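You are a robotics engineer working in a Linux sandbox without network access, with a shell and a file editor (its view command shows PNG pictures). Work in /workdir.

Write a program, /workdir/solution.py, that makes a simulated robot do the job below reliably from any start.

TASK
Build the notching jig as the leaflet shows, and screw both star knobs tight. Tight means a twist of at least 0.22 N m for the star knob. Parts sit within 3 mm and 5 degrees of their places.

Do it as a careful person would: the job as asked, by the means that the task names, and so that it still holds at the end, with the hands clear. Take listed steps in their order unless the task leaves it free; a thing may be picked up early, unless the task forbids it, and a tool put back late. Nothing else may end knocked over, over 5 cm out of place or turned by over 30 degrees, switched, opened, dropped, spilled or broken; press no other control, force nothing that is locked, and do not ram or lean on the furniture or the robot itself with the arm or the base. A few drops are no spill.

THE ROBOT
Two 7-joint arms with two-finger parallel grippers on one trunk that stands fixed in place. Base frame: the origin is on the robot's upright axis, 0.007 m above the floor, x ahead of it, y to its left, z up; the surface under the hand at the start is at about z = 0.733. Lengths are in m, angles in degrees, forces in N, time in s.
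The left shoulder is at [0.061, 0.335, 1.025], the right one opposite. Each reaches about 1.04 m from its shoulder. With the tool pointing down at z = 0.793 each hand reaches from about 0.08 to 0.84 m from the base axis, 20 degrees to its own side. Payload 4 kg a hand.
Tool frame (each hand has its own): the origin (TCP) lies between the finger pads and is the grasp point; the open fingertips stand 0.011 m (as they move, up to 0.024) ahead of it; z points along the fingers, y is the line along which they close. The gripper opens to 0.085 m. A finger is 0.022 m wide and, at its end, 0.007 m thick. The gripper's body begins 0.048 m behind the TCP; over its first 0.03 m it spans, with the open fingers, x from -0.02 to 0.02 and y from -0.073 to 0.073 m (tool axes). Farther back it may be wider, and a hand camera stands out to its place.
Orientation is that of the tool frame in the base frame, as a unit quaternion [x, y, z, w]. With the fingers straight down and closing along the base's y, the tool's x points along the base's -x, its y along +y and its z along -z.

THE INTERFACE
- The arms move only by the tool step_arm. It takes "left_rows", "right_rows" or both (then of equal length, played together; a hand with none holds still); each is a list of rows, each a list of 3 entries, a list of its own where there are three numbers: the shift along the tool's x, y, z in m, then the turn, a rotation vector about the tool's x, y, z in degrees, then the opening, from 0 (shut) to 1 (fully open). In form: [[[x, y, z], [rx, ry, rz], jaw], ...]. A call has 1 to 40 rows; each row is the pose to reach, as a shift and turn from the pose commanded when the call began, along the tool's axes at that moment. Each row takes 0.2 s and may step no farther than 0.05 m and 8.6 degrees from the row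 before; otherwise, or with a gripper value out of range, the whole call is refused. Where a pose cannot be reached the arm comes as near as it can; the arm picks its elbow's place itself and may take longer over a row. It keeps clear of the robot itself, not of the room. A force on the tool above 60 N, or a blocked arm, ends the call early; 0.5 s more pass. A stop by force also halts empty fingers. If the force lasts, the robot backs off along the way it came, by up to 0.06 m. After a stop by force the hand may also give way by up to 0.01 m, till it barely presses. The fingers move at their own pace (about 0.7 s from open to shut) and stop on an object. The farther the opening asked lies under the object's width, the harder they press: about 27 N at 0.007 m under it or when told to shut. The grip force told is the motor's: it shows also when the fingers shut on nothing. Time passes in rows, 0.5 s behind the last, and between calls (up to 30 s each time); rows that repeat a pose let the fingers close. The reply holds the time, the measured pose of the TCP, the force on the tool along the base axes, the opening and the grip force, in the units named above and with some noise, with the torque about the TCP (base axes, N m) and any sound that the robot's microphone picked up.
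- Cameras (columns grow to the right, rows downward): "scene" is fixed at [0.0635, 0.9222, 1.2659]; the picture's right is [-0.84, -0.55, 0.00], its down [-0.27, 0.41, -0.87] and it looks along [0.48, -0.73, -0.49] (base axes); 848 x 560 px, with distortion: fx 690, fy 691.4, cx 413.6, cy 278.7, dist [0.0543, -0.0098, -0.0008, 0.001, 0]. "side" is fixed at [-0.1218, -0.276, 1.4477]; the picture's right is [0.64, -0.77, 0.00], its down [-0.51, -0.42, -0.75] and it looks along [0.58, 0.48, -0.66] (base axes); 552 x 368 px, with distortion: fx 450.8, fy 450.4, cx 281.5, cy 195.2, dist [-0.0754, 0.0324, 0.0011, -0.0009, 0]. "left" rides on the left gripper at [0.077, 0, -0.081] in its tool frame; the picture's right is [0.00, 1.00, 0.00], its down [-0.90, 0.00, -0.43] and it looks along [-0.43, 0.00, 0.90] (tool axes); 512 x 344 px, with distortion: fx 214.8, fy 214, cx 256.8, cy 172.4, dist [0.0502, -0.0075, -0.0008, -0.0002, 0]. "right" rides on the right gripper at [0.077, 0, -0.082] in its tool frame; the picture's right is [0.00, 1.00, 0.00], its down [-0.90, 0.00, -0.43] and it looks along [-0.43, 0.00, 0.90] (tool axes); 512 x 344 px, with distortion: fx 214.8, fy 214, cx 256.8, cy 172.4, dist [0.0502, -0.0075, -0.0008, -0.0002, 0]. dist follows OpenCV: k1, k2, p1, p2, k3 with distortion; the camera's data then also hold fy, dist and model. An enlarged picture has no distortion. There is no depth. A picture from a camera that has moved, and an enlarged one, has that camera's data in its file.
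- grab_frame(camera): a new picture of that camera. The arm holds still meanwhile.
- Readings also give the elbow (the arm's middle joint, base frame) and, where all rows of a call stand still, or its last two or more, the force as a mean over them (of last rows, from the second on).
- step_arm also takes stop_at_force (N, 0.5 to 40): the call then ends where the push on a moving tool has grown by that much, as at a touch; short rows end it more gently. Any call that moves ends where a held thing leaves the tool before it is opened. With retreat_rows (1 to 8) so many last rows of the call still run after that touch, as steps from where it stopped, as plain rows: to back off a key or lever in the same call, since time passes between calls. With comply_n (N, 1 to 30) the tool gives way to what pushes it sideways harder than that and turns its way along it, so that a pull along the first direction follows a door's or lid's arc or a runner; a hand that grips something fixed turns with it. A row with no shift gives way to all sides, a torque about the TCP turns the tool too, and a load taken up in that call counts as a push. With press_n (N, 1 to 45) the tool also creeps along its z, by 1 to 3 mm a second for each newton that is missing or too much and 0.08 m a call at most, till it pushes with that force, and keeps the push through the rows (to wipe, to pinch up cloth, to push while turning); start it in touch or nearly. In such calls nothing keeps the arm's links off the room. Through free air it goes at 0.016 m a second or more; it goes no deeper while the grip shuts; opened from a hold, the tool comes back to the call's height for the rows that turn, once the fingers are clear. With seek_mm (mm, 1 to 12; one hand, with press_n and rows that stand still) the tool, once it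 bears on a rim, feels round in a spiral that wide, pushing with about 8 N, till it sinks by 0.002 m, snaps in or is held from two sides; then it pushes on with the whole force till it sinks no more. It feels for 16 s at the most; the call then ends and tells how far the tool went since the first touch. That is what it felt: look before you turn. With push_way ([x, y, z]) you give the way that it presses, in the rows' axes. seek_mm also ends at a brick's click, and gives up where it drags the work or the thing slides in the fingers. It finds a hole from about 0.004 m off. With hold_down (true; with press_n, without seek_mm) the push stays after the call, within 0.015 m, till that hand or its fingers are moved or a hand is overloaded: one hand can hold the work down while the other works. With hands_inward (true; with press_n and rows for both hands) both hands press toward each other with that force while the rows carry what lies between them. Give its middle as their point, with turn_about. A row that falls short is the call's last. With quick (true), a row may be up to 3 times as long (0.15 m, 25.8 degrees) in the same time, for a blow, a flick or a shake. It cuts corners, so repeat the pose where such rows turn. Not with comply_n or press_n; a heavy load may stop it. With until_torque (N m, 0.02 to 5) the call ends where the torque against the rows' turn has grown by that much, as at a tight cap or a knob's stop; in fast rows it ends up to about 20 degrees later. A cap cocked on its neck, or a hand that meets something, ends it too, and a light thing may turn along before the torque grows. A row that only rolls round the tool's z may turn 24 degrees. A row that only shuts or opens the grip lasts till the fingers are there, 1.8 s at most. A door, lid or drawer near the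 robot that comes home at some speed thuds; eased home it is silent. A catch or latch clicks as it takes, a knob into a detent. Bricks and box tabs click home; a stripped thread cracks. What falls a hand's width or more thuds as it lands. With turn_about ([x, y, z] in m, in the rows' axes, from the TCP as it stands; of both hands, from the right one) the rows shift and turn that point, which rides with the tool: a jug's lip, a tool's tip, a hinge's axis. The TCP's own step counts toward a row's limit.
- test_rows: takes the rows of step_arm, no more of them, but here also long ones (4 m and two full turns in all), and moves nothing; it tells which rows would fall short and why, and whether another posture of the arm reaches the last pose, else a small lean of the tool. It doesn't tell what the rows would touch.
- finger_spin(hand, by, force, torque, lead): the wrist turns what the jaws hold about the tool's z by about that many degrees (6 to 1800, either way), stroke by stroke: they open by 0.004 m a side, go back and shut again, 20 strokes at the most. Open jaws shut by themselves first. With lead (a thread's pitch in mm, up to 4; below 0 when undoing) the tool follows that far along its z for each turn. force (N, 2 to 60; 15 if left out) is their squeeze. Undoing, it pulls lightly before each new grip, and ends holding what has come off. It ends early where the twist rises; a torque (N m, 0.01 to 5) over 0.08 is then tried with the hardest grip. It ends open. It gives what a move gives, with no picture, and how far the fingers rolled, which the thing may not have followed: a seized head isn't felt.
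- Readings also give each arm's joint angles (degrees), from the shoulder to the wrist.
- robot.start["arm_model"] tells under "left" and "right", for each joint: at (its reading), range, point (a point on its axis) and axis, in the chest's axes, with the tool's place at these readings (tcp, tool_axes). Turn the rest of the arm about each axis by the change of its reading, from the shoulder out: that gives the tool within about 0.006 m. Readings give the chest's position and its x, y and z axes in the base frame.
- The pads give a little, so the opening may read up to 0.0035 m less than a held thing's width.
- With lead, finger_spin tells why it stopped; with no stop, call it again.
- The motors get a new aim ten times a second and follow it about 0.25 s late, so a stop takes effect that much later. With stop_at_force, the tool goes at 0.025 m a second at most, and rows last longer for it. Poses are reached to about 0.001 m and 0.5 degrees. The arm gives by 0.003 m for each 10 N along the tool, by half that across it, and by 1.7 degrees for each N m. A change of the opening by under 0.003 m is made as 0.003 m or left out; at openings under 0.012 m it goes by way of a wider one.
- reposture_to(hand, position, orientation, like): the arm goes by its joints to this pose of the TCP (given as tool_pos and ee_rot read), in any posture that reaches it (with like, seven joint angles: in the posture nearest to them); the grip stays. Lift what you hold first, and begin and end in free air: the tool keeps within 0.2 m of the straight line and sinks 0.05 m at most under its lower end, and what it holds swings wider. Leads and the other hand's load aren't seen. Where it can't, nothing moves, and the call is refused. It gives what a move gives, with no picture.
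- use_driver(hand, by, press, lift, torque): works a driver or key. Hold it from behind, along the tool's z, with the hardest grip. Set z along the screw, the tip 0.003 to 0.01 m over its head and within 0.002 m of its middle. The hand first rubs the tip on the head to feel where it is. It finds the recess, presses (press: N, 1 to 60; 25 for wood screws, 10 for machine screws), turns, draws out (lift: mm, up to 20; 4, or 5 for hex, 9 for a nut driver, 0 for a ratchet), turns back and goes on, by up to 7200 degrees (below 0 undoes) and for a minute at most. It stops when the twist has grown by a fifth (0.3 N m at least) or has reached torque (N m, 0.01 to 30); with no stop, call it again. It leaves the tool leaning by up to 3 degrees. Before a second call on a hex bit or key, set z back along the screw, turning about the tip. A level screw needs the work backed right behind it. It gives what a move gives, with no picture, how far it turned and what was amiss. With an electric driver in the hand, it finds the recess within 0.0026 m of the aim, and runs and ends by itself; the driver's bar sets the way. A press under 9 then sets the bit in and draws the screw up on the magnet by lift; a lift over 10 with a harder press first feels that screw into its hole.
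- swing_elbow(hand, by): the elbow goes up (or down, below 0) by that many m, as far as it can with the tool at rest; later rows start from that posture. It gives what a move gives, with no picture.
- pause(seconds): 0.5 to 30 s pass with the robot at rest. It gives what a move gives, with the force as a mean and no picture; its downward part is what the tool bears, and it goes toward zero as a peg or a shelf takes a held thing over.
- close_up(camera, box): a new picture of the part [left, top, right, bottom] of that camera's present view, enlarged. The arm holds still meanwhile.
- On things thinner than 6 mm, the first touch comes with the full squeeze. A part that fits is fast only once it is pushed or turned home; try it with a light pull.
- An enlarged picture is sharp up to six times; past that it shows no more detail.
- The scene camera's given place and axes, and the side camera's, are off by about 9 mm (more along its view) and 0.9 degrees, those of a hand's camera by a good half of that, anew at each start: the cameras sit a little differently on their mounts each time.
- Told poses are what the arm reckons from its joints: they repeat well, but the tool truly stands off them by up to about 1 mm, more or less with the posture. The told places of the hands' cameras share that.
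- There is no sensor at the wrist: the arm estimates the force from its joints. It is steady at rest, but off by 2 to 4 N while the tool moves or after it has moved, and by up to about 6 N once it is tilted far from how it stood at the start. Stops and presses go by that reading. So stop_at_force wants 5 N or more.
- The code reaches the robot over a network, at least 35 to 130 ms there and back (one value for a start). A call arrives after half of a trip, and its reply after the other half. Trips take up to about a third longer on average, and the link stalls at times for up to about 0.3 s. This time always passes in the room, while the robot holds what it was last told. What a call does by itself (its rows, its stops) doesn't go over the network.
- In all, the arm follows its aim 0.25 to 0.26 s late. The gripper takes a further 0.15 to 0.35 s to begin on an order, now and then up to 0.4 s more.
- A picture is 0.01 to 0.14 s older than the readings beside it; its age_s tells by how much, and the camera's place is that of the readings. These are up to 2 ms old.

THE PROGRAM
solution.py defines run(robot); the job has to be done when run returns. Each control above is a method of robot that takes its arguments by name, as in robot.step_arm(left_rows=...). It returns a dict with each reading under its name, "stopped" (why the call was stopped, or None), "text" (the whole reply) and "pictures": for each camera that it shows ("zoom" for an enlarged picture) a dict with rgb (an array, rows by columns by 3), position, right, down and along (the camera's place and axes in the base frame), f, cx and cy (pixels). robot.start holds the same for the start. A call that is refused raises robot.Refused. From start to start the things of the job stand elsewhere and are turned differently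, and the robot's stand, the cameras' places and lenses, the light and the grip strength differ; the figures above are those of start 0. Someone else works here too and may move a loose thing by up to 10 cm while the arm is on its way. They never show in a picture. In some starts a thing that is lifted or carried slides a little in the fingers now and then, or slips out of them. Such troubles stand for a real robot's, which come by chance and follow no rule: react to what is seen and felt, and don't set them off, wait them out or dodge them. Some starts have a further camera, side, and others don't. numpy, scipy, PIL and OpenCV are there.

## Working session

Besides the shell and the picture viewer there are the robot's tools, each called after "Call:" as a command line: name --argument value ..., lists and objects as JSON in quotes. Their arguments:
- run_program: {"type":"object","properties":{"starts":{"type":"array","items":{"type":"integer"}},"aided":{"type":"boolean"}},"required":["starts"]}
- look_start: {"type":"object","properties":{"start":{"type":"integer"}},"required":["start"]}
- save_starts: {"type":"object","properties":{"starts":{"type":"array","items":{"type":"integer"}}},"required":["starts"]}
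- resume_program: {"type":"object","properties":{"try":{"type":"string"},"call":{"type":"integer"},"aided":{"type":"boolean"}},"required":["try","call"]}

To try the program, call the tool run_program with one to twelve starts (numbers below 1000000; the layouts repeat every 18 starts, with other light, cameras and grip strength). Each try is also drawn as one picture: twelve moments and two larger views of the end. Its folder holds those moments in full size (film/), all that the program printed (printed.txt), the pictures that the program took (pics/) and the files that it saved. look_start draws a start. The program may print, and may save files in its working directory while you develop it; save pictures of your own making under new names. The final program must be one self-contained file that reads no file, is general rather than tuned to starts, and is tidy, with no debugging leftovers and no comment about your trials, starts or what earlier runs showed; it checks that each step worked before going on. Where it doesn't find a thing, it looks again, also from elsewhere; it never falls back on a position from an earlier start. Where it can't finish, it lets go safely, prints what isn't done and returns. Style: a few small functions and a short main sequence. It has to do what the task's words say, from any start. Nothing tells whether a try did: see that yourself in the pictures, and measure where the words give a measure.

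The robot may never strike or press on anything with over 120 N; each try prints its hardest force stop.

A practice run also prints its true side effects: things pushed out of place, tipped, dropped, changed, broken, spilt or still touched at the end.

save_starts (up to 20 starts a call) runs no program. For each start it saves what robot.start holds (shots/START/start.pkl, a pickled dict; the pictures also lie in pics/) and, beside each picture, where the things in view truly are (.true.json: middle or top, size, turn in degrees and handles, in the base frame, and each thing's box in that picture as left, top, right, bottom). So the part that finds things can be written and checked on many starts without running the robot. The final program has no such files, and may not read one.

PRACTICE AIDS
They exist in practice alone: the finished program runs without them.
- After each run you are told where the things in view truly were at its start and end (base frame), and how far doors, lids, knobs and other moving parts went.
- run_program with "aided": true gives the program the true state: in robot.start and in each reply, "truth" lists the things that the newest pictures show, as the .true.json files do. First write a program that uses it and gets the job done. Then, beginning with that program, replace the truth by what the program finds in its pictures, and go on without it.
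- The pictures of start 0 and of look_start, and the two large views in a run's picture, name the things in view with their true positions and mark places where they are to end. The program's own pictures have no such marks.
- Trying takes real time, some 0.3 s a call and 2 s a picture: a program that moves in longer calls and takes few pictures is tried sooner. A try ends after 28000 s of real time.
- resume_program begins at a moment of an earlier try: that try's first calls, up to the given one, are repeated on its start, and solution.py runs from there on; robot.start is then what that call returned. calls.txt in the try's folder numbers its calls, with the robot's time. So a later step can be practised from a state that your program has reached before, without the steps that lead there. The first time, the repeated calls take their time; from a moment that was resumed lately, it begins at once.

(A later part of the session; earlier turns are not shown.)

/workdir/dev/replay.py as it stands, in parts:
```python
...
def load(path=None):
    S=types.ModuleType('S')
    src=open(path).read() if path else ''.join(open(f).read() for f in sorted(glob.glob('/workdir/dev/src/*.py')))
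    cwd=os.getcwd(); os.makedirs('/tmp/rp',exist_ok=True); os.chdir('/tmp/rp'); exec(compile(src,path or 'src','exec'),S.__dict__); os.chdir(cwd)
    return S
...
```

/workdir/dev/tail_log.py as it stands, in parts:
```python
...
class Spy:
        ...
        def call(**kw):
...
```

```bash
cd /workdir && cat dev/src/f_job.py
```

```text
# ---------------------------------------------------------------- the job

Plan = namedtuple("Plan", "cost hand tool tipped width here there")


class Part(Body):
    """A part of the kit. It is widest at the height `waist`, looks the same after a turn by
    `period`, and comes to lie by one of the turns in `falls` if it tips over."""

    def __init__(self, name, shape, tone, waist, period=360, falls=(), reversible=False):
        super().__init__(None, shape, name)
        self.tone, self.waist, self.period, self.falls, self.reversible = tone, waist, period, falls, reversible
        self.outline = np.vstack(shape.corners)
        self.long = bool(np.ptp(self.outline[:, 0]) > 100)
        self.base = self.seat = self.entry = self.grips = self.source = None
        self.turned = 0

    def goes(self, base, seat, entry, *grips):
        """It belongs at `seat` on its base, and first meets that base `entry` higher up. A grip is
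        the jaws' yaw, the width there, the height of the contact and the fingertips' reach past it."""
        self.base, self.seat, self.entry, self.grips = base, seat, entry, grips
        return self

    @property
    def mounted(self):
        return self.base is not None and self.carrier is self.base

    @property
    def corners(self):
        return apply(self.T, self.outline)

    @property
    def home(self):
        return self.base.T @ self.seat

    @property
    def fallen(self):
        return self.T[2, 2] < 0.7

    @property
    def leeway(self):
        """Lying level, it may shift and turn on its ground; leaning, it may move in all ways."""
        up = self.T[2, :3] ** 2
        return np.r_[10.1 - 10 * up, 0.05 + 10 * up] if up.max() > 0.999 else np.full(6, 5.0)

    def engaged(self, height):
        """Whether it is in line with its seat, and less than this height above it."""
        miss = offset(self.home, self.T)
        return norm(miss[:2]) + self.long * abs(wrap(miss[5], self.period)) < 2 and miss[2] < height

    def turns(self):
        """The turns after which it looks the same."""
        flips = [at(), pose((0, 0, 2 * self.waist), (180, 0, 0))] if self.reversible else [at()]
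        return [flip @ at(yaw=yaw) for flip in flips for yaw in range(0, 360, self.period)]

    def rests(self):
        """Its poses on a level top, each centred over the origin."""
        yield at()
        for turn in self.falls:
            corners = apply(pose(turn=turn), self.outline)
            yield pose(-corners.min(axis=0) - np.ptp(corners, axis=0) * (0.5, 0.5, 0), turn)

    def leanings(self, T):
        """Poses like this one, but propped up at an end or at a side."""
        middle, along = apply(T, (0, 0, self.waist)), unit(T[:3, 0] * (1, 1, 0))
        for turn in (*np.outer((-40, -20, 20, 40), np.cross(UP, along)), -35 * along, 35 * along):
            leant = pose(middle, turn) @ at(*-middle) @ T
            yield at(z=apply(T, self.outline)[:, 2].min() - apply(leant, self.outline)[:, 2].min()) @ leant

    def holds(self, leans, grips=None, frame=at()):
        """The ways to hold it: the tool's pose on the part, the width between the jaws, a cost."""
        for (rank, (yaw, width, height, depth)), flip, lean in itertools.product(enumerate(grips or self.grips), (0, 180), leans):
            aside = np.clip(-lean / 4, -5, 5) if depth < 5 else 0
            depth -= (11 - abs(aside)) * abs(np.sin(np.radians(lean))) * (depth > 5)
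            tool = frame @ at(0, 0, height, yaw + flip) @ DOWN @ pose(turn=(0, lean, 0)) @ at(-aside, 0, depth - fingertips(width))
            if self.shape.distance(apply(tool, hand_points(width + 12))).min() > 2:
                yield tool, width, rank + abs(lean) / 15 + 3 * (abs(lean) > 30)

    def side_holds(self):
        """Holds for a long part that lies on its side, which leave its middle free."""
        width, roll = self.shape.corners[0][:, 2].max(), -90 * np.sign(self.T[2, 1])
        for x in (-100, 100):
            yield from self.holds(LEANS[1:-1], [(0, width, 0, 7)], pose((x, 0, width / 2), (roll, 0, 0)))

    def slanted_holds(self, goal):
        """Holds that are clear of the ground both as the part lies and as it will lie at the goal."""
        ups = goal[2, :3], self.T[2, :3]
        for axis, lean in itertools.product(np.r_[np.eye(3), -np.eye(3)], (-24, -8, 0, 8, 24)):
            if abs(ups @ axis).max() > 0.4 or np.dot(*ups) < -0.3:
                continue
            spread, back = self.outline @ axis, unit(sum(ups) * (1 - abs(axis)))
            width = round(np.ptp(spread))
            tool = pose(UP * self.waist * (1 - abs(axis)) + axis * (spread.min() + width / 2))
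            tool[:3, :3] = np.c_[np.cross(back, axis), axis, -back]
            tool = tool @ pose(turn=(0, lean, 0)) @ at(z=8 - fingertips(width))
            for up in ups:
                tool = at(*up * max((self.outline @ up).min() + 0.7 - (apply(tool, hand_points(width)) @ up).min(), 0)) @ tool
            pads = list(itertools.product((-9, 0, 9), (2 - width / 2, width / 2 - 2), [fingertips(width) - 2]))
            if max(tool[:3, 2] @ up for up in ups) < -0.58 and self.shape.distance(apply(tool, pads)).min() < 0:
                yield tool, width, abs(lean) / 15


class Job:
    def __init__(self, robot):
        self.robot = robot
        self.hands = [Hand(robot, "left"), Hand(robot, "right")]
        self.table, self.calibrated, self.surveys = 740.0, False, 0
        deck = self.deck = Part("deck", deck_shape(), PALE, 14)
        self.holder = Part("washer holder", holder_shape(), YELLOW, 7)
        self.leaflet = Part("leaflet", leaflet_shape(), ANY, 3)
        self.index = Part("index block", index_shape(), DARK, 9, 180, [(90, 0, 0), (0, 90, 0)], reversible=True)
        self.index.goes(deck, at(52, 48, 14, 90), 6, (0, 6, 14, 6))
        self.fence = Part("fence", fence_shape(), YELLOW, 23, 360, [(90, 0, 0), (-90, 0, 0)])
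        self.fence.goes(deck, at(0, 58, 20), 53.2, (0, 20, 36, 17))
        self.washers = [Part("washer", washer_shape(), GREY, 2, 20)
                        .goes(deck, at(x, 58, 62), 11.2, (0, 24, 1.5, 4), (0, 24, 1.5, 0.6)) for x in (-125, 125)]
        self.knobs = [Part("star knob", knob_shape(), DARK, 19, 72, [(0, -58, 0), (0, -90, 0), (0, 180, 0)])
                      .goes(deck, at(x, 58, 65), 8.2, (90, 37, 19, 13)) for x in (-125, 125)]
        self.stop = Part("stop block", stop_shape(), RED, 39, 180, [(90, 0, 0), (0, 90, 0), (180, 0, 0)])
        self.stop.goes(self.fence, at(-68, 0, 4, 90), 38, (90, 41, 38, 14), (0, 30, 46, 6))
        self.bridge = Part("bridge", bridge_shape(), YELLOW, 12, 180, [(90, 0, 0)])
        self.bridge.goes(deck, at(0, -70, 20), 14, (0, 18, 23, 16))
        self.steps = [self.index, self.fence, *self.washers, *self.knobs, self.stop, self.bridge]

    @property
    def scene(self):
        return [body for body in (self.deck, self.holder, self.leaflet, *self.steps) if body.local is not None]

    # ---- moving about

    def crowding(self, points, *ignored):
        """A cost for how near these points come to the table and the things on it."""
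        gaps = [body.gap(points) for body in self.scene if body not in ignored]
        return sum(max(10 - gap, 0) ** 2 / 20 + 100 * (gap < 0) for gap in gaps) + 100 * (points[:, 2].min() < self.table)

    def tightness(self, T, opening, *ignored):
        """A cost for how little room a hand has at this pose."""
        corners = np.vstack([body.corners for body in self.scene if body not in ignored])
        poked = hand_shape(opening).distance(apply(inv(T), corners)).min() < 0
        return self.crowding(apply(T, hand_points(opening)), *ignored) + 100 * poked

    def take_turn(self, hand):
        """The other hand makes room for this one."""
        for other in self.hands:
            if other is not hand and norm(offset(other.T, other.rest)[:3]) > 20:
                self.park(other)

    def park(self, hand):
        if hand.T[2, 3] < self.table + 280:
            self.fly(hand, hand.rest)
        hand.straighten()

    def lifted(self, T):
        """This pose of a part, raised to the height at which things are carried."""
        return at(z=max(self.table + CARRY_HEIGHT + 25 * (1 - T[2, 2]) + min(150 * abs(T[2, 0]), 60) - T[2, 3], 20)) @ T

    def fly(self, hand, goal):
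        """Through the air to the goal, by the route with the most room."""
        if hand.load and not hand.load.long and hand.overbent:
            hand.rise(150)
            hand.straighten()
        points = hand_points(hand.opening)[::3]
        if hand.load:
            points = np.r_[points, apply(hand.load.local, hand.load.shape.edges[::10, :3])]
        routes = [hand.route(goal, detour=detour) for detour in (0, 1, 100, 200)]
        costs = [k / 10 + max(self.crowding(apply(T, points), hand.load) + 50 * np.isinf(hand.strain(T)) for T in route[::2])
                 for k, route in enumerate(routes)]
        hand.follow(routes[np.argmin(costs)])

    def best_turn(self, hand, part, place, tool, width, arriving=False):
        """Of the part's like turns at this place, the one that suits the hand best, and its cost.
        Arriving, the fingertips go no lower than the seat."""
        best, lowest = (np.inf, None), apply(tool, hand_points(width + 12))[:, 2].min()
        tool = at(z=max(1 - lowest, 0) * (arriving and place[2, 2] > 0.9)) @ tool
        for turn in part.turns():
            cost = max(hand.strain(T @ turn @ tool) for T in (place, self.lifted(place)))
            if cost < best[0]:
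                best = min(best, (cost + self.tightness(place @ turn @ tool, width + 12, part), turn), key=FIRST)
        return best

    def plan(self, part, goal, holds):
        """The best way to take the part to the goal. A far part may be tipped a little by the grip."""
        plans = []
        for hand, (tool, width, cost) in itertools.product(self.hands, holds):
            arrival, there = self.best_turn(hand, part, goal, tool, width, arriving=True)
            for tip in (0, -7, 7, -14, 14) if part.period > 90 and not part.fallen else (0,):
                tipped = tool @ at(z=15) @ pose(turn=(tip, 0, 0)) @ at(z=-15)
                departure, here = self.best_turn(hand, part, part.T, tipped, width)
                plans.append(Plan(cost + departure + arrival + abs(tip) / 2, hand, tool, tipped, width, here, there))
        return min(plans, key=FIRST, default=Plan(np.inf, *[None] * 6))

    # ---- measuring

    def measure(self, views, part, reach, leeway=None):
        before = part.T
        if fit(views, [part], {part: leeway or part.leeway}, reach, self.scene) < 0.4:
            part.T = before
            raise Trouble(f"the {part.name} is not where it was expected")

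    def measure_base(self, hand, part, reach, views=None):
        views = views or hand.look(None, apply(part.home, circle(0, 0, 0, 45, 8)))
        for base in dict.fromkeys((self.deck, part.base)):
            self.measure(views, base, reach)

    def measure_load(self, hand):
        """Measures the held part anew if it has slid in the fingers."""
        part = hand.load
        near = part.shape.edges[:, :3][abs(apply(part.local, part.shape.edges[:, :3])[:, 0] - 60) < (45 if part.long else 99)]
        views = hand.look(part.corners, apply(part.T, near)) if part.long else hand.look(part.corners)
        return follow_slide(views, part, abs(part.local[1, :3]), self.scene)

    # ---- handling

    def hover(self, hand, part, tool, width):
        self.take_turn(hand)
        hand.opening = max(width + 12, 24)
        self.fly(hand, self.lifted(part.T) @ tool)

    def touch(self, hand, T):
        hand.opening = 0
        self.fly(hand, at(z=100) @ T)
        hand.move(at(z=15) @ T)
        hand.lower(20)

    def straddle(self, hand, part, tool, leeway=None):
        """From above the part: measures it and lowers the open fingers round it."""
        self.measure(hand.look(part.corners), part, 4, leeway)
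        above = at(z=part.corners[:, 2].max() + 36 - (part.T @ tool)[2, 3])
        hand.move(above @ part.T @ tool)
        self.measure(hand.look(part.corners), part, 2, leeway)
        hand.settle(above @ part.T @ tool, 0.4)
        if hand.lower(hand.T[2, 3] - (part.T @ tool)[2, 3], 3) > 3:
            hand.setbacks.append(part.T @ tool)
            raise Trouble(f"the fingers met something over the {part.name}")

    def grasp(self, part, plan):
        if plan.cost > 100:
            raise Trouble(f"there is no way to handle the {part.name}")
        hand, part.T = plan.hand, part.T @ plan.here
        self.hover(hand, part, plan.tipped, plan.width)
        self.straddle(hand, part, plan.tipped)
        hand.jaws(0)
        if abs(hand.width - plan.width + 1) > 3.5:
            hand.setbacks.append(hand.T)
            raise Trouble(f"the fingers missed the {part.name}")
        return hand

    def pick(self, part, plan):
        hand = self.grasp(part, plan)
        views = hand.look(part.corners)
        part.source, part.T = part.T, part.T @ plan.tipped @ inv(plan.tool)
        part.T = part.T @ at(yaw=offset(part.T, hand.T @ inv(plan.tool))[5])
        across = abs(plan.tool[:3, 1])
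        leeway = np.r_[0.01 + 2 * across, 5.05 - 5 * across] if part.long else (2, 2, 2, 5, 5, 0.01 if part is self.index else 5)
        fit(views, [part], {part: np.minimum(part.leeway, leeway)}, 2, self.scene)
        hand.load = part
        part.attach(hand)
        hand.rise((self.lifted(part.T) - part.T)[2, 3])
        return hand

    def present(self, hand, part):
        """Brings the held part just over the place where it enters its seat."""
        aside = at(y=-0.7 * part.seat[1, 3] * part.long)
        self.fly(hand, self.lifted(part.base.T @ aside @ part.seat) @ inv(part.local))
        self.measure_load(hand)
        self.measure_base(hand, part, 6)
        hand.move(part.home @ at(z=part.entry + 5) @ inv(part.local))
        if self.measure_load(hand) < 0.45:
            raise Trouble(f"the {part.name} has shifted in the fingers")
        if not part.long:
            self.measure_base(hand, part, 2)
        hand.settle(part.home @ at(z=part.entry + 5) @ inv(part.local))

    def enter(self, hand, part):
        """Dips a long part onto the tips of its pins, nudging its ends till neither is caught.
        Pushed farther with one end caught, it would tip and jam."""
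        above = part.T
        for x, front, rear in NUDGES:
            hand.settle(above @ at(x, (front + rear) / 2, yaw=np.degrees((front - rear) / 225)) @ inv(part.local))
            free = hand.dip(1, 1, 1)
            hand.wiggle(5)
            push, moment = hand.dip(2, 1, 1) - free
            if push / 2 + abs(moment) / 0.225 < 1.4:
                return True
            hand.rise(12)
        return False

    def insert(self, hand, part):
        """Lowers the part into its seat, feeling for the way if it lands on a rim."""
        tips = apply(inv(part.local), hand_points(hand.width))[:, 2].min()
< truncated lines 291-448 >
...ere @ at(yaw=STROKE / 2 * (part in self.knobs))
        for _ in range(3):
            self.present(hand, part)
            if join(hand, part):
                break
        else:
            raise Trouble(f"the {part.name} does not go home")
        self.let_go(hand)
        self.check_seat(hand, part)
        part.attach(part.base)
        self.rise_clear(hand)

    # ---- tightening

    def prop(self, helper, arm):
        """The best pose for pressing the deck down, clear of these points of the other arm."""
        options, points = [], hand_points(0)[::5]
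        spots = apply(self.deck.T, [(x, y, 20) for x in (-132, -60, 0, 60, 132) for y in (-45, -10)])
        for cost, T in helper.pressings(spots):
            links = helper.links(T)
            gap = min(cdist(apply(T, points), arm).min(), cdist(links, arm).min() - 50, cdist(links[:, :2], arm[:, :2]).min())
            options.append((cost + max(220 - gap, 0) ** 2 / 1000 + 100 * (gap < 120), T))
        options = sorted(options, key=FIRST)[:40]
        return min(((cost + self.crowding(apply(T, points), self.deck), T) for cost, T in options), key=FIRST, default=(np.inf, None))

    def plan_tightening(self, knob):
        """Its cost, the hand that turns the knob with its hold, and the helping hand with its pose."""
        plans, (tool, width, _) = [], next(knob.holds([0]))
        place = knob.T if knob.mounted else knob.home @ at(z=knob.entry)
        for hand, helper in (self.hands, self.hands[::-1]):
            cost, turn = self.best_turn(hand, knob, place, tool, width)
            extra, prop = self.prop(helper, hand.links(place @ tool)) if cost < 100 else (0, None)
            plans.append((cost + extra, hand, at(1.3) @ tool, width, turn, helper, prop))
        return min(plans, key=FIRST)

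    def draw_near(self, *knobs):
        """Slides the deck a little, by its fence, if the stud for a knob is out of easy reach."""
        deck, start, options = self.deck, self.deck.T, []
        for shift in (np.zeros(3), *circle(0, 0, 0, 44, 16)):
            deck.T = at(*shift) @ start
            cost = max(self.plan_tightening(knob)[0] for knob in knobs)
            if cost < 6 and not options:
                return
            points = apply(deck.T, deck.shape.edges[::10, :3])
            options.append((cost + self.crowding(points, deck, *[part for part in self.steps if part.mounted]), shift))
        deck.T, shift = start, at(*min(options, key=FIRST)[1])
        hand = self.grasp(self.fence, self.plan(self.fence, shift @ self.fence.T, self.fence.holds(LEANS)))
        hand.move(shift @ hand.T, 3)
        deck.T = shift @ start
        self.let_go(hand)
        self.rise_clear(hand)
        self.measure(hand.look(None), deck, 6)

    def tighten(self, knob):
        """One hand presses the deck down while the other screws the knob home."""
        if self.plan_tightening(knob)[0] > 100:
            self.draw_near(knob)
        cost, hand, tool, width, turn, helper, prop = self.plan_tightening(knob)
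        if cost > 100:
            raise Trouble("the deck cannot be held for tightening")
        knob.T = knob.T @ turn @ at(yaw=STROKE / 2)
        self.hover(hand, knob, tool, width)
        self.touch(helper, prop)
        helper.press(press_n=14, hold_down=True)
        self.straddle(hand, knob, tool, (3, 3, 3, 0.05, 0.05, 10))
        self.screw(hand, knob, tool)
        self.let_go(hand)
        helper.play([at(z=20) @ helper.T] * 2)
        self.rise_clear(helper)
        self.rise_clear(hand)

    def screw(self, hand, knob, tool):
        """Stroke by stroke, till the knob has run down its thread and takes the twist with a margin."""
        wound = 0
        for stroke in range(30):
            hand.jaws(0)
            start = hand.T
            stopped = hand.twist(knob.T, STROKE, until_torque=TIGHT + 0.16)
            travel = (knob.turned + hand.rolled(start)) * LEAD / 360
            seated = stopped and travel > knob.entry - 1.3 and offset(knob.home, knob.T)[2] < 2.5
            twist = hand.mean_twist(knob.T, 4) if seated else 0
            hand.jaws(hand.width + 10)
            if seated and twist - hand.mean_twist(knob.T, -4) > TIGHT + 0.1:
                return
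            turned = hand.rolled(start)
            back = knob.period * round((wound + turned) / knob.period)
            wound, knob.turned = wound + turned - back, knob.turned + turned
            knob.T = knob.T @ at(z=-turned * LEAD / 360, yaw=back - turned)
            hand.follow(hand.route(knob.T @ tool))
            if stroke % 2 or stopped:
                self.measure_knob(hand, knob)
                hand.move(knob.T @ tool)
        raise Trouble("a star knob does not get tight")

    def measure_knob(self, hand, knob):
        """Finds the knob between the open fingers, however far it has followed them."""
        views, guess, options = hand.look(knob.corners), knob.T, []
        for yaw in (0, 24, -24):
            knob.T = guess @ at(yaw=yaw)
            options.append((fit(views, [knob], {knob: (3, 3, 1, 0.05, 0.05, 15)}, 3, self.scene) - abs(yaw) / 500, knob.T))
        knob.T = best_of(options)[1]

    # ---- finding things

    def look_down(self, hand, x, y, *regions):
        """Takes the camera over this spot, or as near as the arm reaches, and looks."""
        self.take_turn(hand)
        out = np.array([x, y + 70 * hand.sign]) - hand.shoulder[:2]
        place = hand.shoulder[:2] + unit(out) * np.clip(norm(out), 300, 640)
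        hand.opening = 85
        hand.follow(hand.route(upright((*place, 1040), 180 + 70 * hand.sign, (0, -8, 0)), pace=45))
        return hand.look(*regions)

    def survey(self):
        """Views of the whole table along a zigzag, which runs the other way each time."""
        self.surveys += 1
        return [view for hand, ys in zip(self.hands, ((520, 400, 280, 160), (-260, -150, -40, 70)))
                for k, y in enumerate(ys) for view in self.look_down(hand, (660, 380)[(k + self.surveys) % 2], y, None)]

    def calibrate(self, hand):
        """Finds how the camera sits on the hand, from views of the deck from several sides."""
        self.take_turn(hand)
        deck, views, options = self.deck, [], []
        guess, out = deck.T, (deck.T[:3, 3] - hand.shoulder) * (1, 1, 0)
        outward = np.cross(unit(out), UP) * max(norm(out) - 540, 0) / 7.5
        for tip, roll in ((-24, -70), (-24, 70), (24, 70), (24, -70)):
            self.fly(hand, upright(guess[:3, 3], bearing(out) + 180 + roll, outward + tip * unit(out)) @ at(-15, 0, -195))
            views += hand.look(deck.corners)
        free = {deck: (10, 10, 10, 0.15, 0.15, 5), hand.mount: (5, 5, 5, 0.6, 0.6, 0.6)}
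        stances = {view.stance: (0.3, 0.3, 0.3, 0.05, 0.05, 0.05) for view in views}
        for yaw in (0, 180):
            deck.T, hand.mount.T = guess @ at(yaw=yaw), hand.told_mount
            fit(views, [deck], free, 12)
            options.append((fit(views, [deck], free, 3), deck.T, hand.mount.T))
        _, deck.T, hand.mount.T = max(options, key=FIRST)
        if fit(views, [deck], {**free, **stances}, 2) < 0.5:
            hand.mount.T = hand.told_mount
            raise Trouble("the deck cannot be made out")
        self.table = deck.T[2, 3]

    def guesses(self, part, views, ground=None):
        """Poses that suit the part's colour and outline, on the table or on top of another thing."""
        level = self.table + (ground.shape.corners[0][:, 2].max() if ground else 0)
        for rest in part.rests():
            waist = apply(at(z=level) @ rest, [(0, 0, part.waist)])
            toned, empty = top_view(views, part.tone, waist[0, 2])
            toned, by_outline = (toned, 0.5) if part.long else (toned * table_top(empty), 0.2)
            filled = by_outline * (1 - empty) + (1 - by_outline) * toned * (1 - empty / 2)
            maps = (toned, 1 - toned) if ground else (filled, empty)
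            places = [place for place in likely_places(*maps, apply(rest, part.outline))
                      if not any(body.gap(apply(place, waist)) < 0 for body in self.scene if body is not part)
                      and (not ground or ground.gap(apply(place, [(0, 0, level)])) < 1 + 150 * part.long)]
            for place, yaw in itertools.product(places[:4 if part.base else 1], (0, part.period / 2 if rest[2, 2] > 0.9 else 180)):
                yield place @ at(z=level, yaw=yaw) @ rest

    def slants(self, part, views):
        """Poses for a long part that lies aslant on the jig, by where its colour hangs in the air."""
        points = np.vstack([np.insert(GRID[top_view(views, part.tone, z)[0] > 0.8], 2, z, axis=1)
                            for z in self.table + np.arange(5, 125, 8)])
        points = points[norm(points - self.deck.T[:3, 3], axis=1) < 450]
        eyes, others = [view.camera[:3, 3] for view in views], set(self.scene) - {part, self.deck}
        clear = np.sum([view.shows(eye + 1.5 * (points - eye), others) for view, eye in zip(views, eyes)], axis=0)
        for T, yaw, x, roll in itertools.product(likely_bars(points[clear > 0]), range(0, part.period, 180),
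                                                 range(-80, 81, 20), range(-90, 91, 45)):
            yield T @ at(x, yaw=yaw) @ pose(turn=(roll, 0, 0)) @ at(z=-part.waist)

    def tried(self, part, views, guesses, reach=None):
        """The guesses fitted to the views nearest to them, each with its agreement."""
        options, twins = [], [body for body in self.scene if body.name == part.name and body is not part]
        for part.T in guesses:
            near = sorted(views, key=lambda view: norm(view.camera[:3, 3] - part.T[:3, 3]))[:4]
            share = fit(near, [part], {part: part.leeway}, reach or (12 if part.long else 5), self.scene)
            if all(norm((twin.T - part.T)[:3, 3]) > 20 for twin in twins):
                options.append((share, part.T))
        return options

    def find(self, part, views):
        """Finds the part where it was last seen, or else wherever it is now."""
        part.attach(None)
        known = [] if part.T is None else [part.T]
        if part in self.washers and self.holder.T is not None:
            known += [self.holder.T @ at(x, 0, 24) for x in (-52, -2, 2, 52)]
        share, T = best_of(self.tried(part, views, known))
        if share < SURE:
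            share, T = self.search(part, views, known)
        part.T = T if share > (0.55 if part.base else 0.25) else None
        if part.source is not None and share > SURE and part.engaged(1.5 + part.entry * (part in self.knobs)):
            part.attach(part.base)

    def search(self, part, views, known):
        """Searches the table; if that leaves a doubt, also the tops of things, and looks closely."""
        options = self.tried(part, views, [*known, *self.guesses(part, views)])
        share, part.T = best_of(options)
        plain = share > SURE and part.source is None and not part.fallen and part not in (self.fence, *self.washers)
        if plain or not part.base:
            return share, part.T
        tops = [T for ground in (self.deck, self.holder) if ground in self.scene for T in self.guesses(part, views, ground)]
        if part.source is not None:
            tops.append(part.home @ at(z=part.entry * (part in self.knobs)))
        best = self.inspect(part, options + self.tried(part, views, tops))
        if best[0] > SURE or part.source is None or not part.long:
            return best
        x, y, _ = self.deck.T[:3, 3]
        views = views + [self.look_down(hand, x + shift, y - 40 * hand.sign, None)[0] for hand in self.hands for shift in (-140, 140)]
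        return best_of([best, self.inspect(part, self.tried(part, views, self.slants(part, views)))])

    def inspect(self, part, options):
        """Looks closely at the most likely places, from two sides, and picks the pose that fits best."""
        best = (0, None)
        for _ in range(3):
            if not options or best[0] > SURE:
                break
            part.T = best_of(options)[1]
            x, y, _ = place = part.T[:3, 3]
            hand = min(self.hands, key=lambda hand: norm(hand.shoulder - place))
            views = [self.look_down(hand, x + shift, y + shift, part.corners)[0] for shift in (-60, 60)]
            near = [T for _, T in sorted(options, key=FIRST) if norm(T[:3, 3] - place) < 60][-8:]
            found = self.tried(part, views, near)
            if best_of(found)[0] < 0.8 and not part.long:
                found += [(share - 0.1, T) for level in near for share, T in self.tried(part, views, part.leanings(level))]
            best = best_of([best, *found])
            options = [option for option in options if norm(option[1][:3, 3] - place) >= 60]
        return best

    def take_stock(self):
        """Looks over the table and finds everything that is not built in yet."""
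        views, deck = self.survey(), self.deck.T
        if self.calibrated:
            self.find(self.deck, views)
        else:
            self.deck.T = next(self.guesses(self.deck, views), None)
        if self.deck.T is None:
            self.deck.T = deck
            raise Trouble("the deck was not found")
        if not self.calibrated:
            for hand in self.hands[::-1]:
                self.calibrate(hand)
            self.calibrated = True
        for part in (self.leaflet, self.holder, self.bridge, self.fence, self.stop, *self.knobs, *self.washers, self.index):
            if not part.mounted:
                self.find(part, views)

    # ---- coping with trouble

    def put_back(self, hand):
        if hand.load and not hand.load.engaged(hand.load.entry):
            self.rise_clear(hand)
            self.set_down(hand, hand.load.source)

    def land(self, hand):
        """Lowers what is still held till it rests on something."""
        if hand.load:
            hand.lower(max(hand.load.corners[:, 2].min() - self.table, 1), 3)

    def recover(self):
        """Lets go of everything safely and takes both hands out of the way."""
        low = [hand for hand in self.hands if hand.load or hand.T[2, 3] < self.table + 230]
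        for action, hands in ((self.put_back, low), (self.land, low), (self.let_go, low), (self.rise_clear, low),
                              (self.park, self.hands), (Hand.straighten, self.hands)):
            for hand in hands:
                with suppress(Trouble, self.robot.Refused):
                    action(hand)

    def persist(self, step, *arguments):
        """Does the step. After a mishap it lets go, looks the table over again and starts anew."""
        for attempt in range(ATTEMPTS):
            try:
                if attempt or not self.calibrated:
                    self.take_stock()
                return step(*arguments)
            except (Trouble, self.robot.Refused) as trouble:
                print(f"Trouble: {trouble}")
                self.recover()
        raise Trouble(f"it did not work in {ATTEMPTS} attempts")
```

```bash
cd /workdir && sed -n 288,452p dev/src/f_job.py; cat dev/src/g_main.py; cat dev/sheet.py; ls runs/037_start36/pics | sed -n 1,400p | awk -F_ '$1>=190 && $1<=220' | tr '\n' ' '
```

```text
    def insert(self, hand, part):
        """Lowers the part into its seat, feeling for the way if it lands on a rim."""
        tips = apply(inv(part.local), hand_points(hand.width))[:, 2].min()
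        floor = part.home[2, 3] + max(1.7 - tips, 0)
        if not part.long or self.enter(hand, part):
            hand.lower(part.T[2, 3] - floor + 0.7)
            for seek in (2, 2, 4):
                if part.T[2, 3] > floor + 1.5:
                    hand.press(press_n=7, seek_mm=seek)
        if part.T[2, 3] <= floor + 1.5:
            return True
        hand.rise(max(part.home[2, 3] + part.entry + 15 - part.T[2, 3], 1))
        return False

    def start_thread(self, hand, knob):
        """Sets the knob on its stud and gives it a first turn."""
        hand.lower(9)
        hand.twist(knob.T, STROKE, press_n=5)
        knob.turned = STROKE
        self.measure_load(hand)
        self.measure_base(hand, knob, 3)
        if knob.engaged(knob.entry):
            return True
        hand.twist(knob.T, -STROKE - 20)
        hand.rise(15)
        return False

    def let_go(self, hand):
        if hand.load:
            hand.load.attach(None)
        hand.load = None
        hand.jaws(min(max(hand.width + 10, 16), 85))
        hand.rise(40)

    def set_down(self, hand, place):
        part = hand.load
        self.fly(hand, self.lifted(place) @ inv(part.local))
        self.measure_load(hand)
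        hand.move(at(z=30) @ place @ inv(part.local))
        hand.lower(part.T[2, 3] - place[2, 3] + 0.5, 3)
        self.let_go(hand)
        part.T = place
        self.rise_clear(hand)

    def rise_clear(self, hand):
        hand.rise(max(self.table + CARRY_HEIGHT + 24 - hand.T[2, 3], 1))

    def check_seat(self, hand, part):
        """Looks whether the part that was let go sits where it belongs."""
        rise = offset(part.home, part.T)[2] if part in self.knobs else 0
        turn = offset(part.home, part.T)[5] if part in self.knobs else 0
        views = hand.look(None, part.corners)
        self.measure_base(hand, part, 4, views)
        guesses = [part.home @ at(z=rise, yaw=turn)] + [part.T] * part.long
        share, part.T = best_of(self.tried(part, views, guesses, 2))
        if share < 0.55 or not part.engaged(rise + 2):
            raise Trouble(f"the {part.name} does not sit in its place")

    def way_out(self, part):
        """The shift that takes a part into the open, not far from the deck."""
        outline, options = apply(part.T, part.shape.edges[::10, :3]) + 11 * UP, []
        around = np.vstack([outline + aside for aside in circle(0, 0, 0, 20, 8)])
        for shift in (*circle(0, 0, 0, 35, 16), *circle(0, 0, 0, 60, 16)):
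            cost = self.crowding(around + shift, part) + sum(self.crowding(outline + k / 4 * shift, part) for k in (1, 2, 3, 4))
            end = part.T[:3, 3] + shift
            options.append((cost + norm(end - self.deck.T[:3, 3]) / 100 + max(abs(end[0] - 500) - 170, 0) / 10, shift))
        return min(options, key=FIRST)[1]

    def drag(self, part):
        """Draws a part that cannot be gripped where it lies into the open, under the fingertips."""
        shift, line = self.way_out(part), apply(part.T, (0, 0, part.waist)) + np.outer(np.arange(50), UP)
        spot = line[part.shape.distance(apply(inv(part.T), line)) < 1][-1]
        for spots in ([spot], circle(*spot, 9, 8)):
            cost, hand, T = min(((cost + self.tightness(T, 0, part), hand, T) for hand in self.hands
                                 for cost, T in hand.pressings(spots)), key=FIRST, default=(np.inf, None, None))
            if cost < 100:
                break
        else:
            raise Trouble(f"there is no way to handle the {part.name}")
        self.take_turn(hand)
        self.touch(hand, T)
        hand.press(shift, press_n=8)
        self.rise_clear(hand)
        self.park(hand)
        part.T = at(*shift) @ part.T
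        self.find(part, self.survey())

    def plan_relays(self, part, rest):
        """The plans that put a small part on the deck in this posture, each with its place; the best first."""
        places = [self.deck.T @ at(x, -15, 20, yaw) @ rest for x in (-50, 15) for yaw in range(0, 360, 40)]
        options = [(self.plan(part, place, part.slanted_holds(place)), place) for place in places]
        return sorted([(plan.cost, plan, place @ plan.there) for plan, place in options if plan.cost < 100], key=FIRST)

    def relay(self, part):
        """Puts a small part on the deck, where both hands get at it: upright, or so that it can be stood up next."""
        start, (standing, *lying) = part.T, part.rests()
        options = self.plan_relays(part, standing)
        for cost, plan, part.T in [] if options else [option for rest in lying for option in self.plan_relays(part, rest)[:12]]:
            options += [(cost + onward[0], plan, part.T) for onward in self.plan_relays(part, standing)[:1]]
        part.T = start
        if options:
            _, plan, place = min(options, key=FIRST)
            self.set_down(self.pick(part, plan), place)
        else:
            self.drag(part)

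    def plan_passing(self, part, giver, taker):
        """Its cost, the giver's plan, where the hands meet, the taker's hold and where it puts the part."""
        side = np.sign(part.T[2, 1])
        meeting = at(500, 0, self.table + 180, 180 * (side != giver.sign)) @ pose(turn=(45 * side, 0, 0))
        lift = min((Plan(cost + giver.strain(part.T @ tool) + giver.strain(self.lifted(part.T) @ tool) + giver.strain(meeting @ tool)
                         + self.tightness(part.T @ tool, width + 12, part), giver, tool, tool, width, at(), at())
                    for tool, width, cost in part.side_holds()), key=FIRST)
        tool, width, _ = min(part.holds([0]), key=lambda hold: taker.strain(meeting @ hold[0]))
        places = [at(x, y, self.table, yaw) for x in (350, 420, 490) for y in range(-150, 250, 50) for yaw in range(0, 360, 30)]
        cost, place = min(((self.crowding(apply(T @ at(z=11), part.shape.edges[::10, :3]), part) + taker.strain(T @ tool)
                            + self.best_turn(giver, part, T, tool, width)[0] + norm((T - part.home)[:3, 3]) / 200, T)
                           for T in [*places, self.deck.T @ at(0, -15, 20), self.deck.T @ at(0, -15, 20, 180)]), key=FIRST)
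        return lift.cost + cost, lift, meeting, taker, tool, place

    def pass_over(self, part):
        """Stands up a long part that lies on its side, by passing it from one hand to the other."""
        _, lift, meeting, taker, tool, place = min((self.plan_passing(part, *hands) for hands in (self.hands, self.hands[::-1])), key=FIRST)
        if lift.cost > 100:
            self.drag(part)
            return
        giver = self.pick(part, lift)
        giver.rise(70)
        self.fly(giver, meeting @ lift.tool)
        self.measure_load(giver)
        taker.opening = 50
        self.fly(taker, part.T @ tool @ at(z=-90))
        self.measure(taker.look(None), part, 6, (5, 5, 5, 1, 3, 3))
        taker.move(part.T @ tool, 10)
        taker.jaws(0)
        giver.load, taker.load, part.source = None, part, place
        part.attach(taker)
        part.local = inv(tool)
        giver.jaws(lift.width + 25)
        giver.move(giver.T @ at(z=-80), 10)
        self.park(giver)
        self.set_down(taker, place)

    def make_ready(self, part):
        """Stands the part up or moves it, till one hand can take it home. Returns the plan for that."""
        for _ in range(5):
            if part.T is None:
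                raise Trouble(f"the {part.name} was not found")
            for x in () if part.fallen else (0, -45, 45, 70) if part.long else (0,):
                plan = self.plan(part, part.home, part.holds([0] if part in self.knobs else LEANS, frame=at(x)))
                if plan.cost < 100:
                    return plan
            (self.relay if not part.long else self.pass_over if part.fallen else self.drag)(part)
        raise Trouble(f"the {part.name} cannot be brought to its place")

    def mount(self, part):
        if part.mounted:
            return
        plan, join = self.make_ready(part), self.start_thread if part in self.knobs else self.insert
        hand = self.pick(part, plan)
        part.seat = part.seat @ plan.there @ at(yaw=STROKE / 2 * (part in self.knobs))
        for _ in range(3):
            self.present(hand, part)
            if join(hand, part):
                break
def run(robot):
    job = Job(robot)
    job.recover()
    for done, part in enumerate(job.steps):
        try:
            if part is job.knobs[0]:
                job.persist(job.draw_near, *job.knobs)
            job.persist(job.mount, part)
            if part in job.knobs:
                job.persist(job.tighten, part)
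        except Trouble as trouble:
            print(f"Stopped at the {part.name}: {trouble}. Not done:", ", ".join(rest.name for rest in job.steps[done:]))
            return
    job.recover()
    print("The jig is built and both star knobs are tight.")
import sys,glob
from PIL import Image,ImageDraw
def sheet(fs,out='pics/a.png',cols=3,w=512,h=346):
    im=Image.new('RGB',(w*cols,h*((len(fs)+cols-1)//cols)))
    for i,f in enumerate(fs):
        a=Image.open(f).convert('RGB'); a=a.resize((w,int(a.size[1]*w/a.size[0])),Image.LANCZOS); ImageDraw.Draw(a).text((3,3),f.split('/')[-1],fill='yellow')
        im.paste(a,((i%cols)*w,(i//cols)*h))
    im.save(out)
if __name__=='__main__':
    a,_,b=sys.argv[1].partition('_'); run=sorted(glob.glob('runs/%03d_start%s'%(int(a),b or '*')))[0]
    fs=[f for f in sorted(glob.glob(run+'/pics/*.png')) if '/000_' not in f]
    if len(sys.argv)>2: 
        a,b=int(sys.argv[2]),int(sys.argv[3]); fs=[f for f in fs if a<=int(f.split('/')[-1].split('_')[0])<=b]
    cols=int(sys.argv[4]) if len(sys.argv)>4 else 3
    w=int(sys.argv[5]) if len(sys.argv)>5 else 512
    sheet(fs,cols=cols,w=w,h=int(w*346/512))
193_zoom.json 193_zoom.png 196_zoom.json 196_zoom.png 197_zoom.json 197_zoom.png 198_zoom.json 198_zoom.png 200_zoom.json 200_zoom.png 201_zoom.json 201_zoom.png 202_zoom.json 202_zoom.png 213_zoom.json 213_zoom.png 214_zoom.json 214_zoom.png 
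```

```bash
cd /workdir && cat dev/src/d_hand.py
```

```text
# ---------------------------------------------------------------- hands

DOWN = pose(turn=(0, 180, 0))


def upright(place, yaw, lean=(0, 0, 0)):
    """A tool pose that points down, turned by yaw and then leant by a level rotation vector."""
    return pose(place, lean) @ at(yaw=yaw) @ DOWN


def yaw_and_lean(T):
    lean = unit(np.cross(-UP, T[:3, 2])) * np.degrees(np.arccos(np.clip(-T[2, 2], -1, 1)))
    return bearing((pose(turn=-lean) @ T @ DOWN)[:, 0]), lean


def camera_pose(picture):
    axes = Rotation.from_matrix(np.c_[picture["right"], picture["down"], picture["along"]])
    return pose(1000 * np.array(picture["position"]), axes.as_rotvec(degrees=True))


class Hand:
    """One arm with its gripper and its camera. T is the tool's measured pose, and the setbacks
    are poses at which something went wrong."""

    def __init__(self, robot, side):
        self.robot, self.side, self.opening, self.load = robot, side, 85, None
        self.sign = 1 if side == "left" else -1
        self.setbacks = []
        self.note(robot.start)
        model = robot.start["arm_model"][side]
        joints = 1000 * np.array([*model["point"][1::2], model["tcp"]])
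        self.shoulder = 1000 * np.array(robot.start["chest position"]) + joints[0]
        self.upper_arm, self.forearm, self.length = norm(np.diff(joints, axis=0), axis=1)
        self.lens = robot.start["pictures"][side]
        self.told_mount = inv(self.T) @ camera_pose(self.lens)
        self.mount = Body(self.told_mount)
        self.rest = upright((330, 500 * self.sign, 1060), 180 + 30 * self.sign)

    def note(self, reply):
        self.reply = reply
        turn = Rotation.from_quat(self.reading("ee_rot")).as_rotvec(degrees=True)
        self.T = pose(1000 * self.reading("tool_pos"), turn)
        return reply["stopped"]

    def reading(self, name):
        return np.array(self.reply[f"{self.side}_{name}"])

    @property
    def width(self):
        return 1000 * float(self.reading("gripper_width"))

    @property
    def overbent(self):
        """Whether the wrist has gone past straight, so that it does not roll as expected."""
        return self.reading("joint angles")[5] < -10

    def joints(self, T):
        """Where elbow and wrist are for this tool pose, with the elbow up."""
        wrist = T[:3, 3] - self.length * T[:3, 2]
        far, way = norm(wrist - self.shoulder), unit(wrist - self.shoulder)
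        along = np.clip((self.forearm ** 2 - self.upper_arm ** 2 + far ** 2) / (2 * far * self.forearm), -1, 1)
        return wrist - self.forearm * (along * way - np.sqrt(1 - along ** 2) * unit(UP - way * way[2])), wrist

    def links(self, T):
        """Points along the arm."""
        elbow, wrist = self.joints(T)
        joints = [self.shoulder, elbow, wrist, apply(T, (0, 0, -90))]
        return np.vstack([np.linspace(a, b, 8) for a, b in zip(joints, joints[1:])])

    def posture(self, T):
        """The arm's stretch (1 is straight), the wrist's bend and its roll."""
        elbow, wrist = self.joints(T)
        forearm = unit(wrist - elbow) @ T[:3, :3]
        return norm(wrist - self.shoulder) / (self.upper_arm + self.forearm), np.degrees(np.arccos(forearm[2])), bearing(forearm)

    def strain(self, T):
        """How awkward a pose is for this arm; infinite where it is out of reach."""
        stretch, bend, roll = self.posture(T)
        to_other_arm = norm(self.joints(T)[1][:2] - self.shoulder[:2] * (1, -1))
        if not (0.345 < stretch < 0.985 and 12 < bend < 110 and to_other_arm > 175):
            return np.inf
        setbacks = sum(abs((T - setback) * (60, 60, 60, 1)).max() < 25 for setback in self.setbacks)
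        return (30 * max(stretch - 0.93, 0.42 - stretch, 0) + max(30 - bend, 0) / 10
                + abs(roll) / 400 + max(abs(roll) - 150, 0) / 8 + 20 * setbacks)

    def pressings(self, spots):
        """Poses in which the shut fingers bear on one of these spots, each after its cost."""
        leans = [np.zeros(3), *circle(0, 0, 0, 15, 8), *circle(0, 0, 0, 30, 8), *circle(0, 0, 0, 42, 12)]
        for spot, lean, yaw in itertools.product(spots, leans, range(0, 360, 60)):
            T = upright(spot, yaw, lean) @ at(z=-fingertips(0))
            if self.strain(T) < np.inf:
                yield max(self.strain(T), self.strain(at(z=100) @ T)) + norm(lean) / 30, T

    def play(self, poses, start=None, **options):
        """One call through these poses; tells why it was stopped, if it was."""
        steps = [offset(self.T if start is None else start, T) for T in poses]
        rows = [[(step[:3] / 1000).tolist(), step[3:].tolist(), float(self.opening) / 85] for step in steps]
        stopped = self.note(self.robot.step_arm(**{f"{self.side}_rows": rows}, **options))
        if self.load and (self.width < 3 or "left the tool" in str(stopped)):
            lost, self.load = self.load, None
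            lost.carrier = lost.local = None
            raise Trouble(f"the {lost.name} slipped out of the fingers")
        return stopped

    def path(self, goal, pace, detour=0, extra_turn=0):
        """Poses on the way to the goal. With a detour the turn is made that much nearer to the robot."""
        (yaw, lean), (goal_yaw, goal_lean) = yaw_and_lean(self.T), yaw_and_lean(goal)
        stops = [np.r_[self.T[:3, 3], yaw, lean], np.r_[goal[:3, 3], yaw + wrap(goal_yaw - yaw) + extra_turn, goal_lean]]
        if detour:
            middle = (stops[0][:3] + stops[1][:3]) / 2
            middle += detour * unit((self.shoulder - middle) * (1, 1, 0))
            stops[1:1] = [np.r_[middle, stop[3:]] for stop in stops]
        poses = []
        for a, b in zip(stops, stops[1:]):
            rows = int(max(norm((b - a)[:3]) / pace, norm((b - a)[3:]) / 7)) + 1
            poses += [upright(v[:3], v[3], v[4:]) for v in np.linspace(a, b, rows + 1)[1:]]
        return poses

    def winding(self, path):
        """How far the wrist will be rolled at the end of the path."""
        rolls = [-self.sign * self.reading("joint angles")[6], *(self.posture(T)[2] for T in path)]
        return abs(np.degrees(np.unwrap(np.radians(rolls))[-1]))

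    def route(self, goal, pace=30, detour=0):
        """The path that turns the way that the wrist allows."""
        return min((self.path(goal, pace, detour, extra_turn) for extra_turn in (0, -360, 360)), key=self.winding)

    def follow(self, poses):
        poses, start = [*poses, poses[-1], poses[-1]], self.T
        for k in range(0, len(poses), 16):
            stopped = self.play(poses[k:k + 16], start)
            start = poses[k:k + 16][-1]
            miss = offset(self.T, start)
            if stopped or norm(miss[:3]) > 15 or norm(miss[3:]) > 6:
                self.setbacks.append(poses[-1])
                raise Trouble(f"the {self.side} hand's move ended early ({stopped or 'out of reach'})")

    def move(self, goal, pace=30):
        self.follow(self.path(goal, pace))

    def settle(self, goal, within=0.3):
        """Small corrections, till the tool and the ends of what it holds stand right over the goal."""
        lever = 2 if self.load and self.load.long else 1
        for attempt in range(10):
            miss = offset(self.T, goal)
            aside, high = norm(goal[:2, 3] - self.T[:2, 3]), abs(goal[2, 3] - self.T[2, 3])
            if max(aside, high / 3, *abs(miss[3:]) * (1, 1, lever)) < within * (1 + attempt / 10):
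                return
            self.move(self.T @ pose(*0.6 * miss.reshape(2, 3)) if attempt else goal)

    def lower(self, by, step=1.5, force=8):
        """Straight down, stopping at a touch. Returns how far the tool stayed short."""
        floor = self.T[2, 3] - by
        depths = np.linspace(0, by, min(int(by / step), 37) + 2)[1:]
        self.play([at(z=-depth) @ self.T for depth in (*depths, by)], stop_at_force=force)
        return self.T[2, 3] - floor

    def dip(self, *steps):
        """Down by these steps. Returns the mean of the push and of the moment about the pads' axis."""
        felt = []
        for step in steps:
            self.move(at(z=-step) @ self.T, 1.5)
            felt.append((self.reading("force")[2], self.reading("torque") @ self.T[:3, 1]))
        return np.mean(felt, axis=0)

    def wiggle(self, down):
        """Down in small circles."""
        rounds = [*np.tile(circle(0, 0, 0, 1.3, 6), (3, 1)), (0, 0, 0)]
        self.follow([at(x, y, -z) @ self.T for (x, y, _), z in zip(rounds, np.linspace(1.5, down, len(rounds)))])

    def rise(self, by):
        """Straight up, gently at first."""
        heights = by * np.linspace(0, 1, int(np.sqrt(by)) + 2)[1:] ** 2
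        self.follow([at(z=height) @ self.T for height in heights])

    def press(self, slide=(0, 0, 0), **options):
        poses = [at(*shift) @ self.T for shift in np.linspace((0, 0, 0), slide, 6 + int(norm(slide) / 2))]
        self.play(poses, push_way=(-UP @ self.T[:3, :3]).tolist(), **options)

    def twist(self, about, by, pace=8, **options):
        """Turns clockwise round an upright thread, sinking as the thread does."""
        axis = at(*about[:3, 3])
        angles = [*np.linspace(0, by, int(abs(by) / pace) + 2)[1:], by]
        return self.play([axis @ at(z=-a * LEAD / 360, yaw=-a) @ inv(axis) @ self.T for a in angles], **options)

    def rolled(self, start):
        """How far the tool has turned clockwise since it stood at that pose."""
        return wrap(offset(start, self.T)[5] - 90) + 90

    def mean_twist(self, about, step):
        """Turns on in six small steps. The arm's estimate of the twist scatters, so it is averaged."""
        readings = []
        for _ in range(6):
            self.twist(about, step, 2)
            readings.append(self.reading("torque")[2])
        return np.mean(readings)

    def straighten(self):
        """To the resting pose, with the elbow up."""
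        like = [-self.sign * bearing(self.rest[:3, 3] - self.shoulder), 0, 0, 105, 0, 75, 0]
        if abs(self.reading("joint angles") - like).max() > 25 or norm(offset(self.T, self.rest)[:3]) > 20:
            self.note(self.robot.reposture_to(hand=self.side, position=(self.rest[:3, 3] / 1000).tolist(), like=like,
                                              orientation=Rotation.from_matrix(self.rest[:3, :3]).as_quat().tolist()))

    def jaws(self, opening):
        self.opening = opening
        self.play([self.T] * 3)

    def look(self, *regions):
        """One enlarged picture of each region (some points, or None for all there is to see)."""
        pictures = [self.robot.close_up(camera=self.side, box=self.box(region))["pictures"]["zoom"] for region in regions]
        self.T = camera_pose(pictures[-1]) @ inv(self.told_mount)
        stance = Body(self.T, gripper_shape(self.width))
        return [View(picture, stance, self.mount) for picture in pictures]

    def box(self, region):
        size = np.array(self.lens["rgb"].shape[1::-1])
        if region is None:
            return [0, 0, *size.tolist()]
        p = apply(inv(self.T @ self.mount.T), region)
        rays = (p[:, :2] / np.maximum(p[:, 2:], 1)).clip(-2, 2)
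        rays *= 1 + self.lens["dist"][0] * (rays ** 2).sum(axis=1, keepdims=True)
        px = (rays * self.lens["f"] + (self.lens["cx"], self.lens["cy"])).clip(0, size)
        half = size * np.clip(((np.ptp(px, axis=0) + 16) / size).max(), 1 / 6, 1) / 2
        middle = np.clip((px.min(axis=0) + px.max(axis=0)) / 2, half, size - half)
        return [int(v) for v in (*(middle - half), *(middle + half))]
```

```bash
cd /workdir && cat dev/rv.py; cat > dev/pc.py <<'E'
# pc.py RUN_START call... : pictures of these calls -> pics/a.png
import sys,pickle,glob
from PIL import Image,ImageDraw
a,_,b=sys.argv[1].partition('_'); run=sorted(glob.glob('runs/%03d_start%s'%(int(a),b or '*')))[0]
f=open(run+'/rec.pkl','rb'); want=[int(x) for x in sys.argv[2:]]; ims={}
n=0
try:
    while n<=max(want):
        r=pickle.load(f)
        if n in want:
            p=r[2].get('pictures',{})
            for k in p: ims[n]=Image.fromarray(p[k]['rgb'])
        n+=1
except EOFError: pass
w,h,cols=512,346,3
im=Image.new('RGB',(w*cols,h*((len(ims)+cols-1)//cols)))
for i,(n,a) in enumerate(ims.items()):
    a=a.resize((w,int(a.size[1]*w/a.size[0])),Image.LANCZOS); ImageDraw.Draw(a).text((3,3),str(n),fill='yellow'); im.paste(a,((i%cols)*w,(i//cols)*h))
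im.save('pics/a.png')
E
python3 dev/pc.py 37_36 196 200 201 204 206 218
```

```text
"""rv.py: views of a recorded run with its calibrated mounts (cached), using the current src."""
import sys; sys.path.insert(0,'/workdir/dev')
from replay import *
import vis, cv2, itertools, time
np.set_printoptions(precision=2,suppress=True,linewidth=200)
S=load()
def state(n):
    run,recs=records(n); f='/tmp/state_%s.pkl'%n
    if not os.path.exists(f):
        O=load(run+'/solution.py'); R=Fake(recs); cwd=os.getcwd(); os.chdir('/tmp/rp')
        job=O.Job(R); job.recover(); job.take_stock(); os.chdir(cwd)
        pickle.dump(dict(table=job.table,mounts=[h.mount.T for h in job.hands],parts=[p.T for p in (job.deck,job.holder,job.leaflet,*job.steps)]),open(f,'wb'))
    st=pickle.load(open(f,'rb')); job=S.Job(Fake(recs)); job.table=st['table']; job.calibrated=True
    for h,m in zip(job.hands,st['mounts']): h.mount.T=m
    for p,T in zip((job.deck,job.holder,job.leaflet,*job.steps),st['parts']): p.T=T
    def view(i):
        name,kw,r=recs[i]; h=job.hands[kw['camera']=='right']; p=r['pictures']['zoom']
        w=[x[2] for x in recs[:i+1] if h.side+'_gripper_width' in x[2]][-1][h.side+'_gripper_width']*1000
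        return S.View(p,S.Body(S.camera_pose(p)@np.linalg.inv(h.told_mount),S.gripper_shape(w)),h.mount)
    return job,recs,view
```

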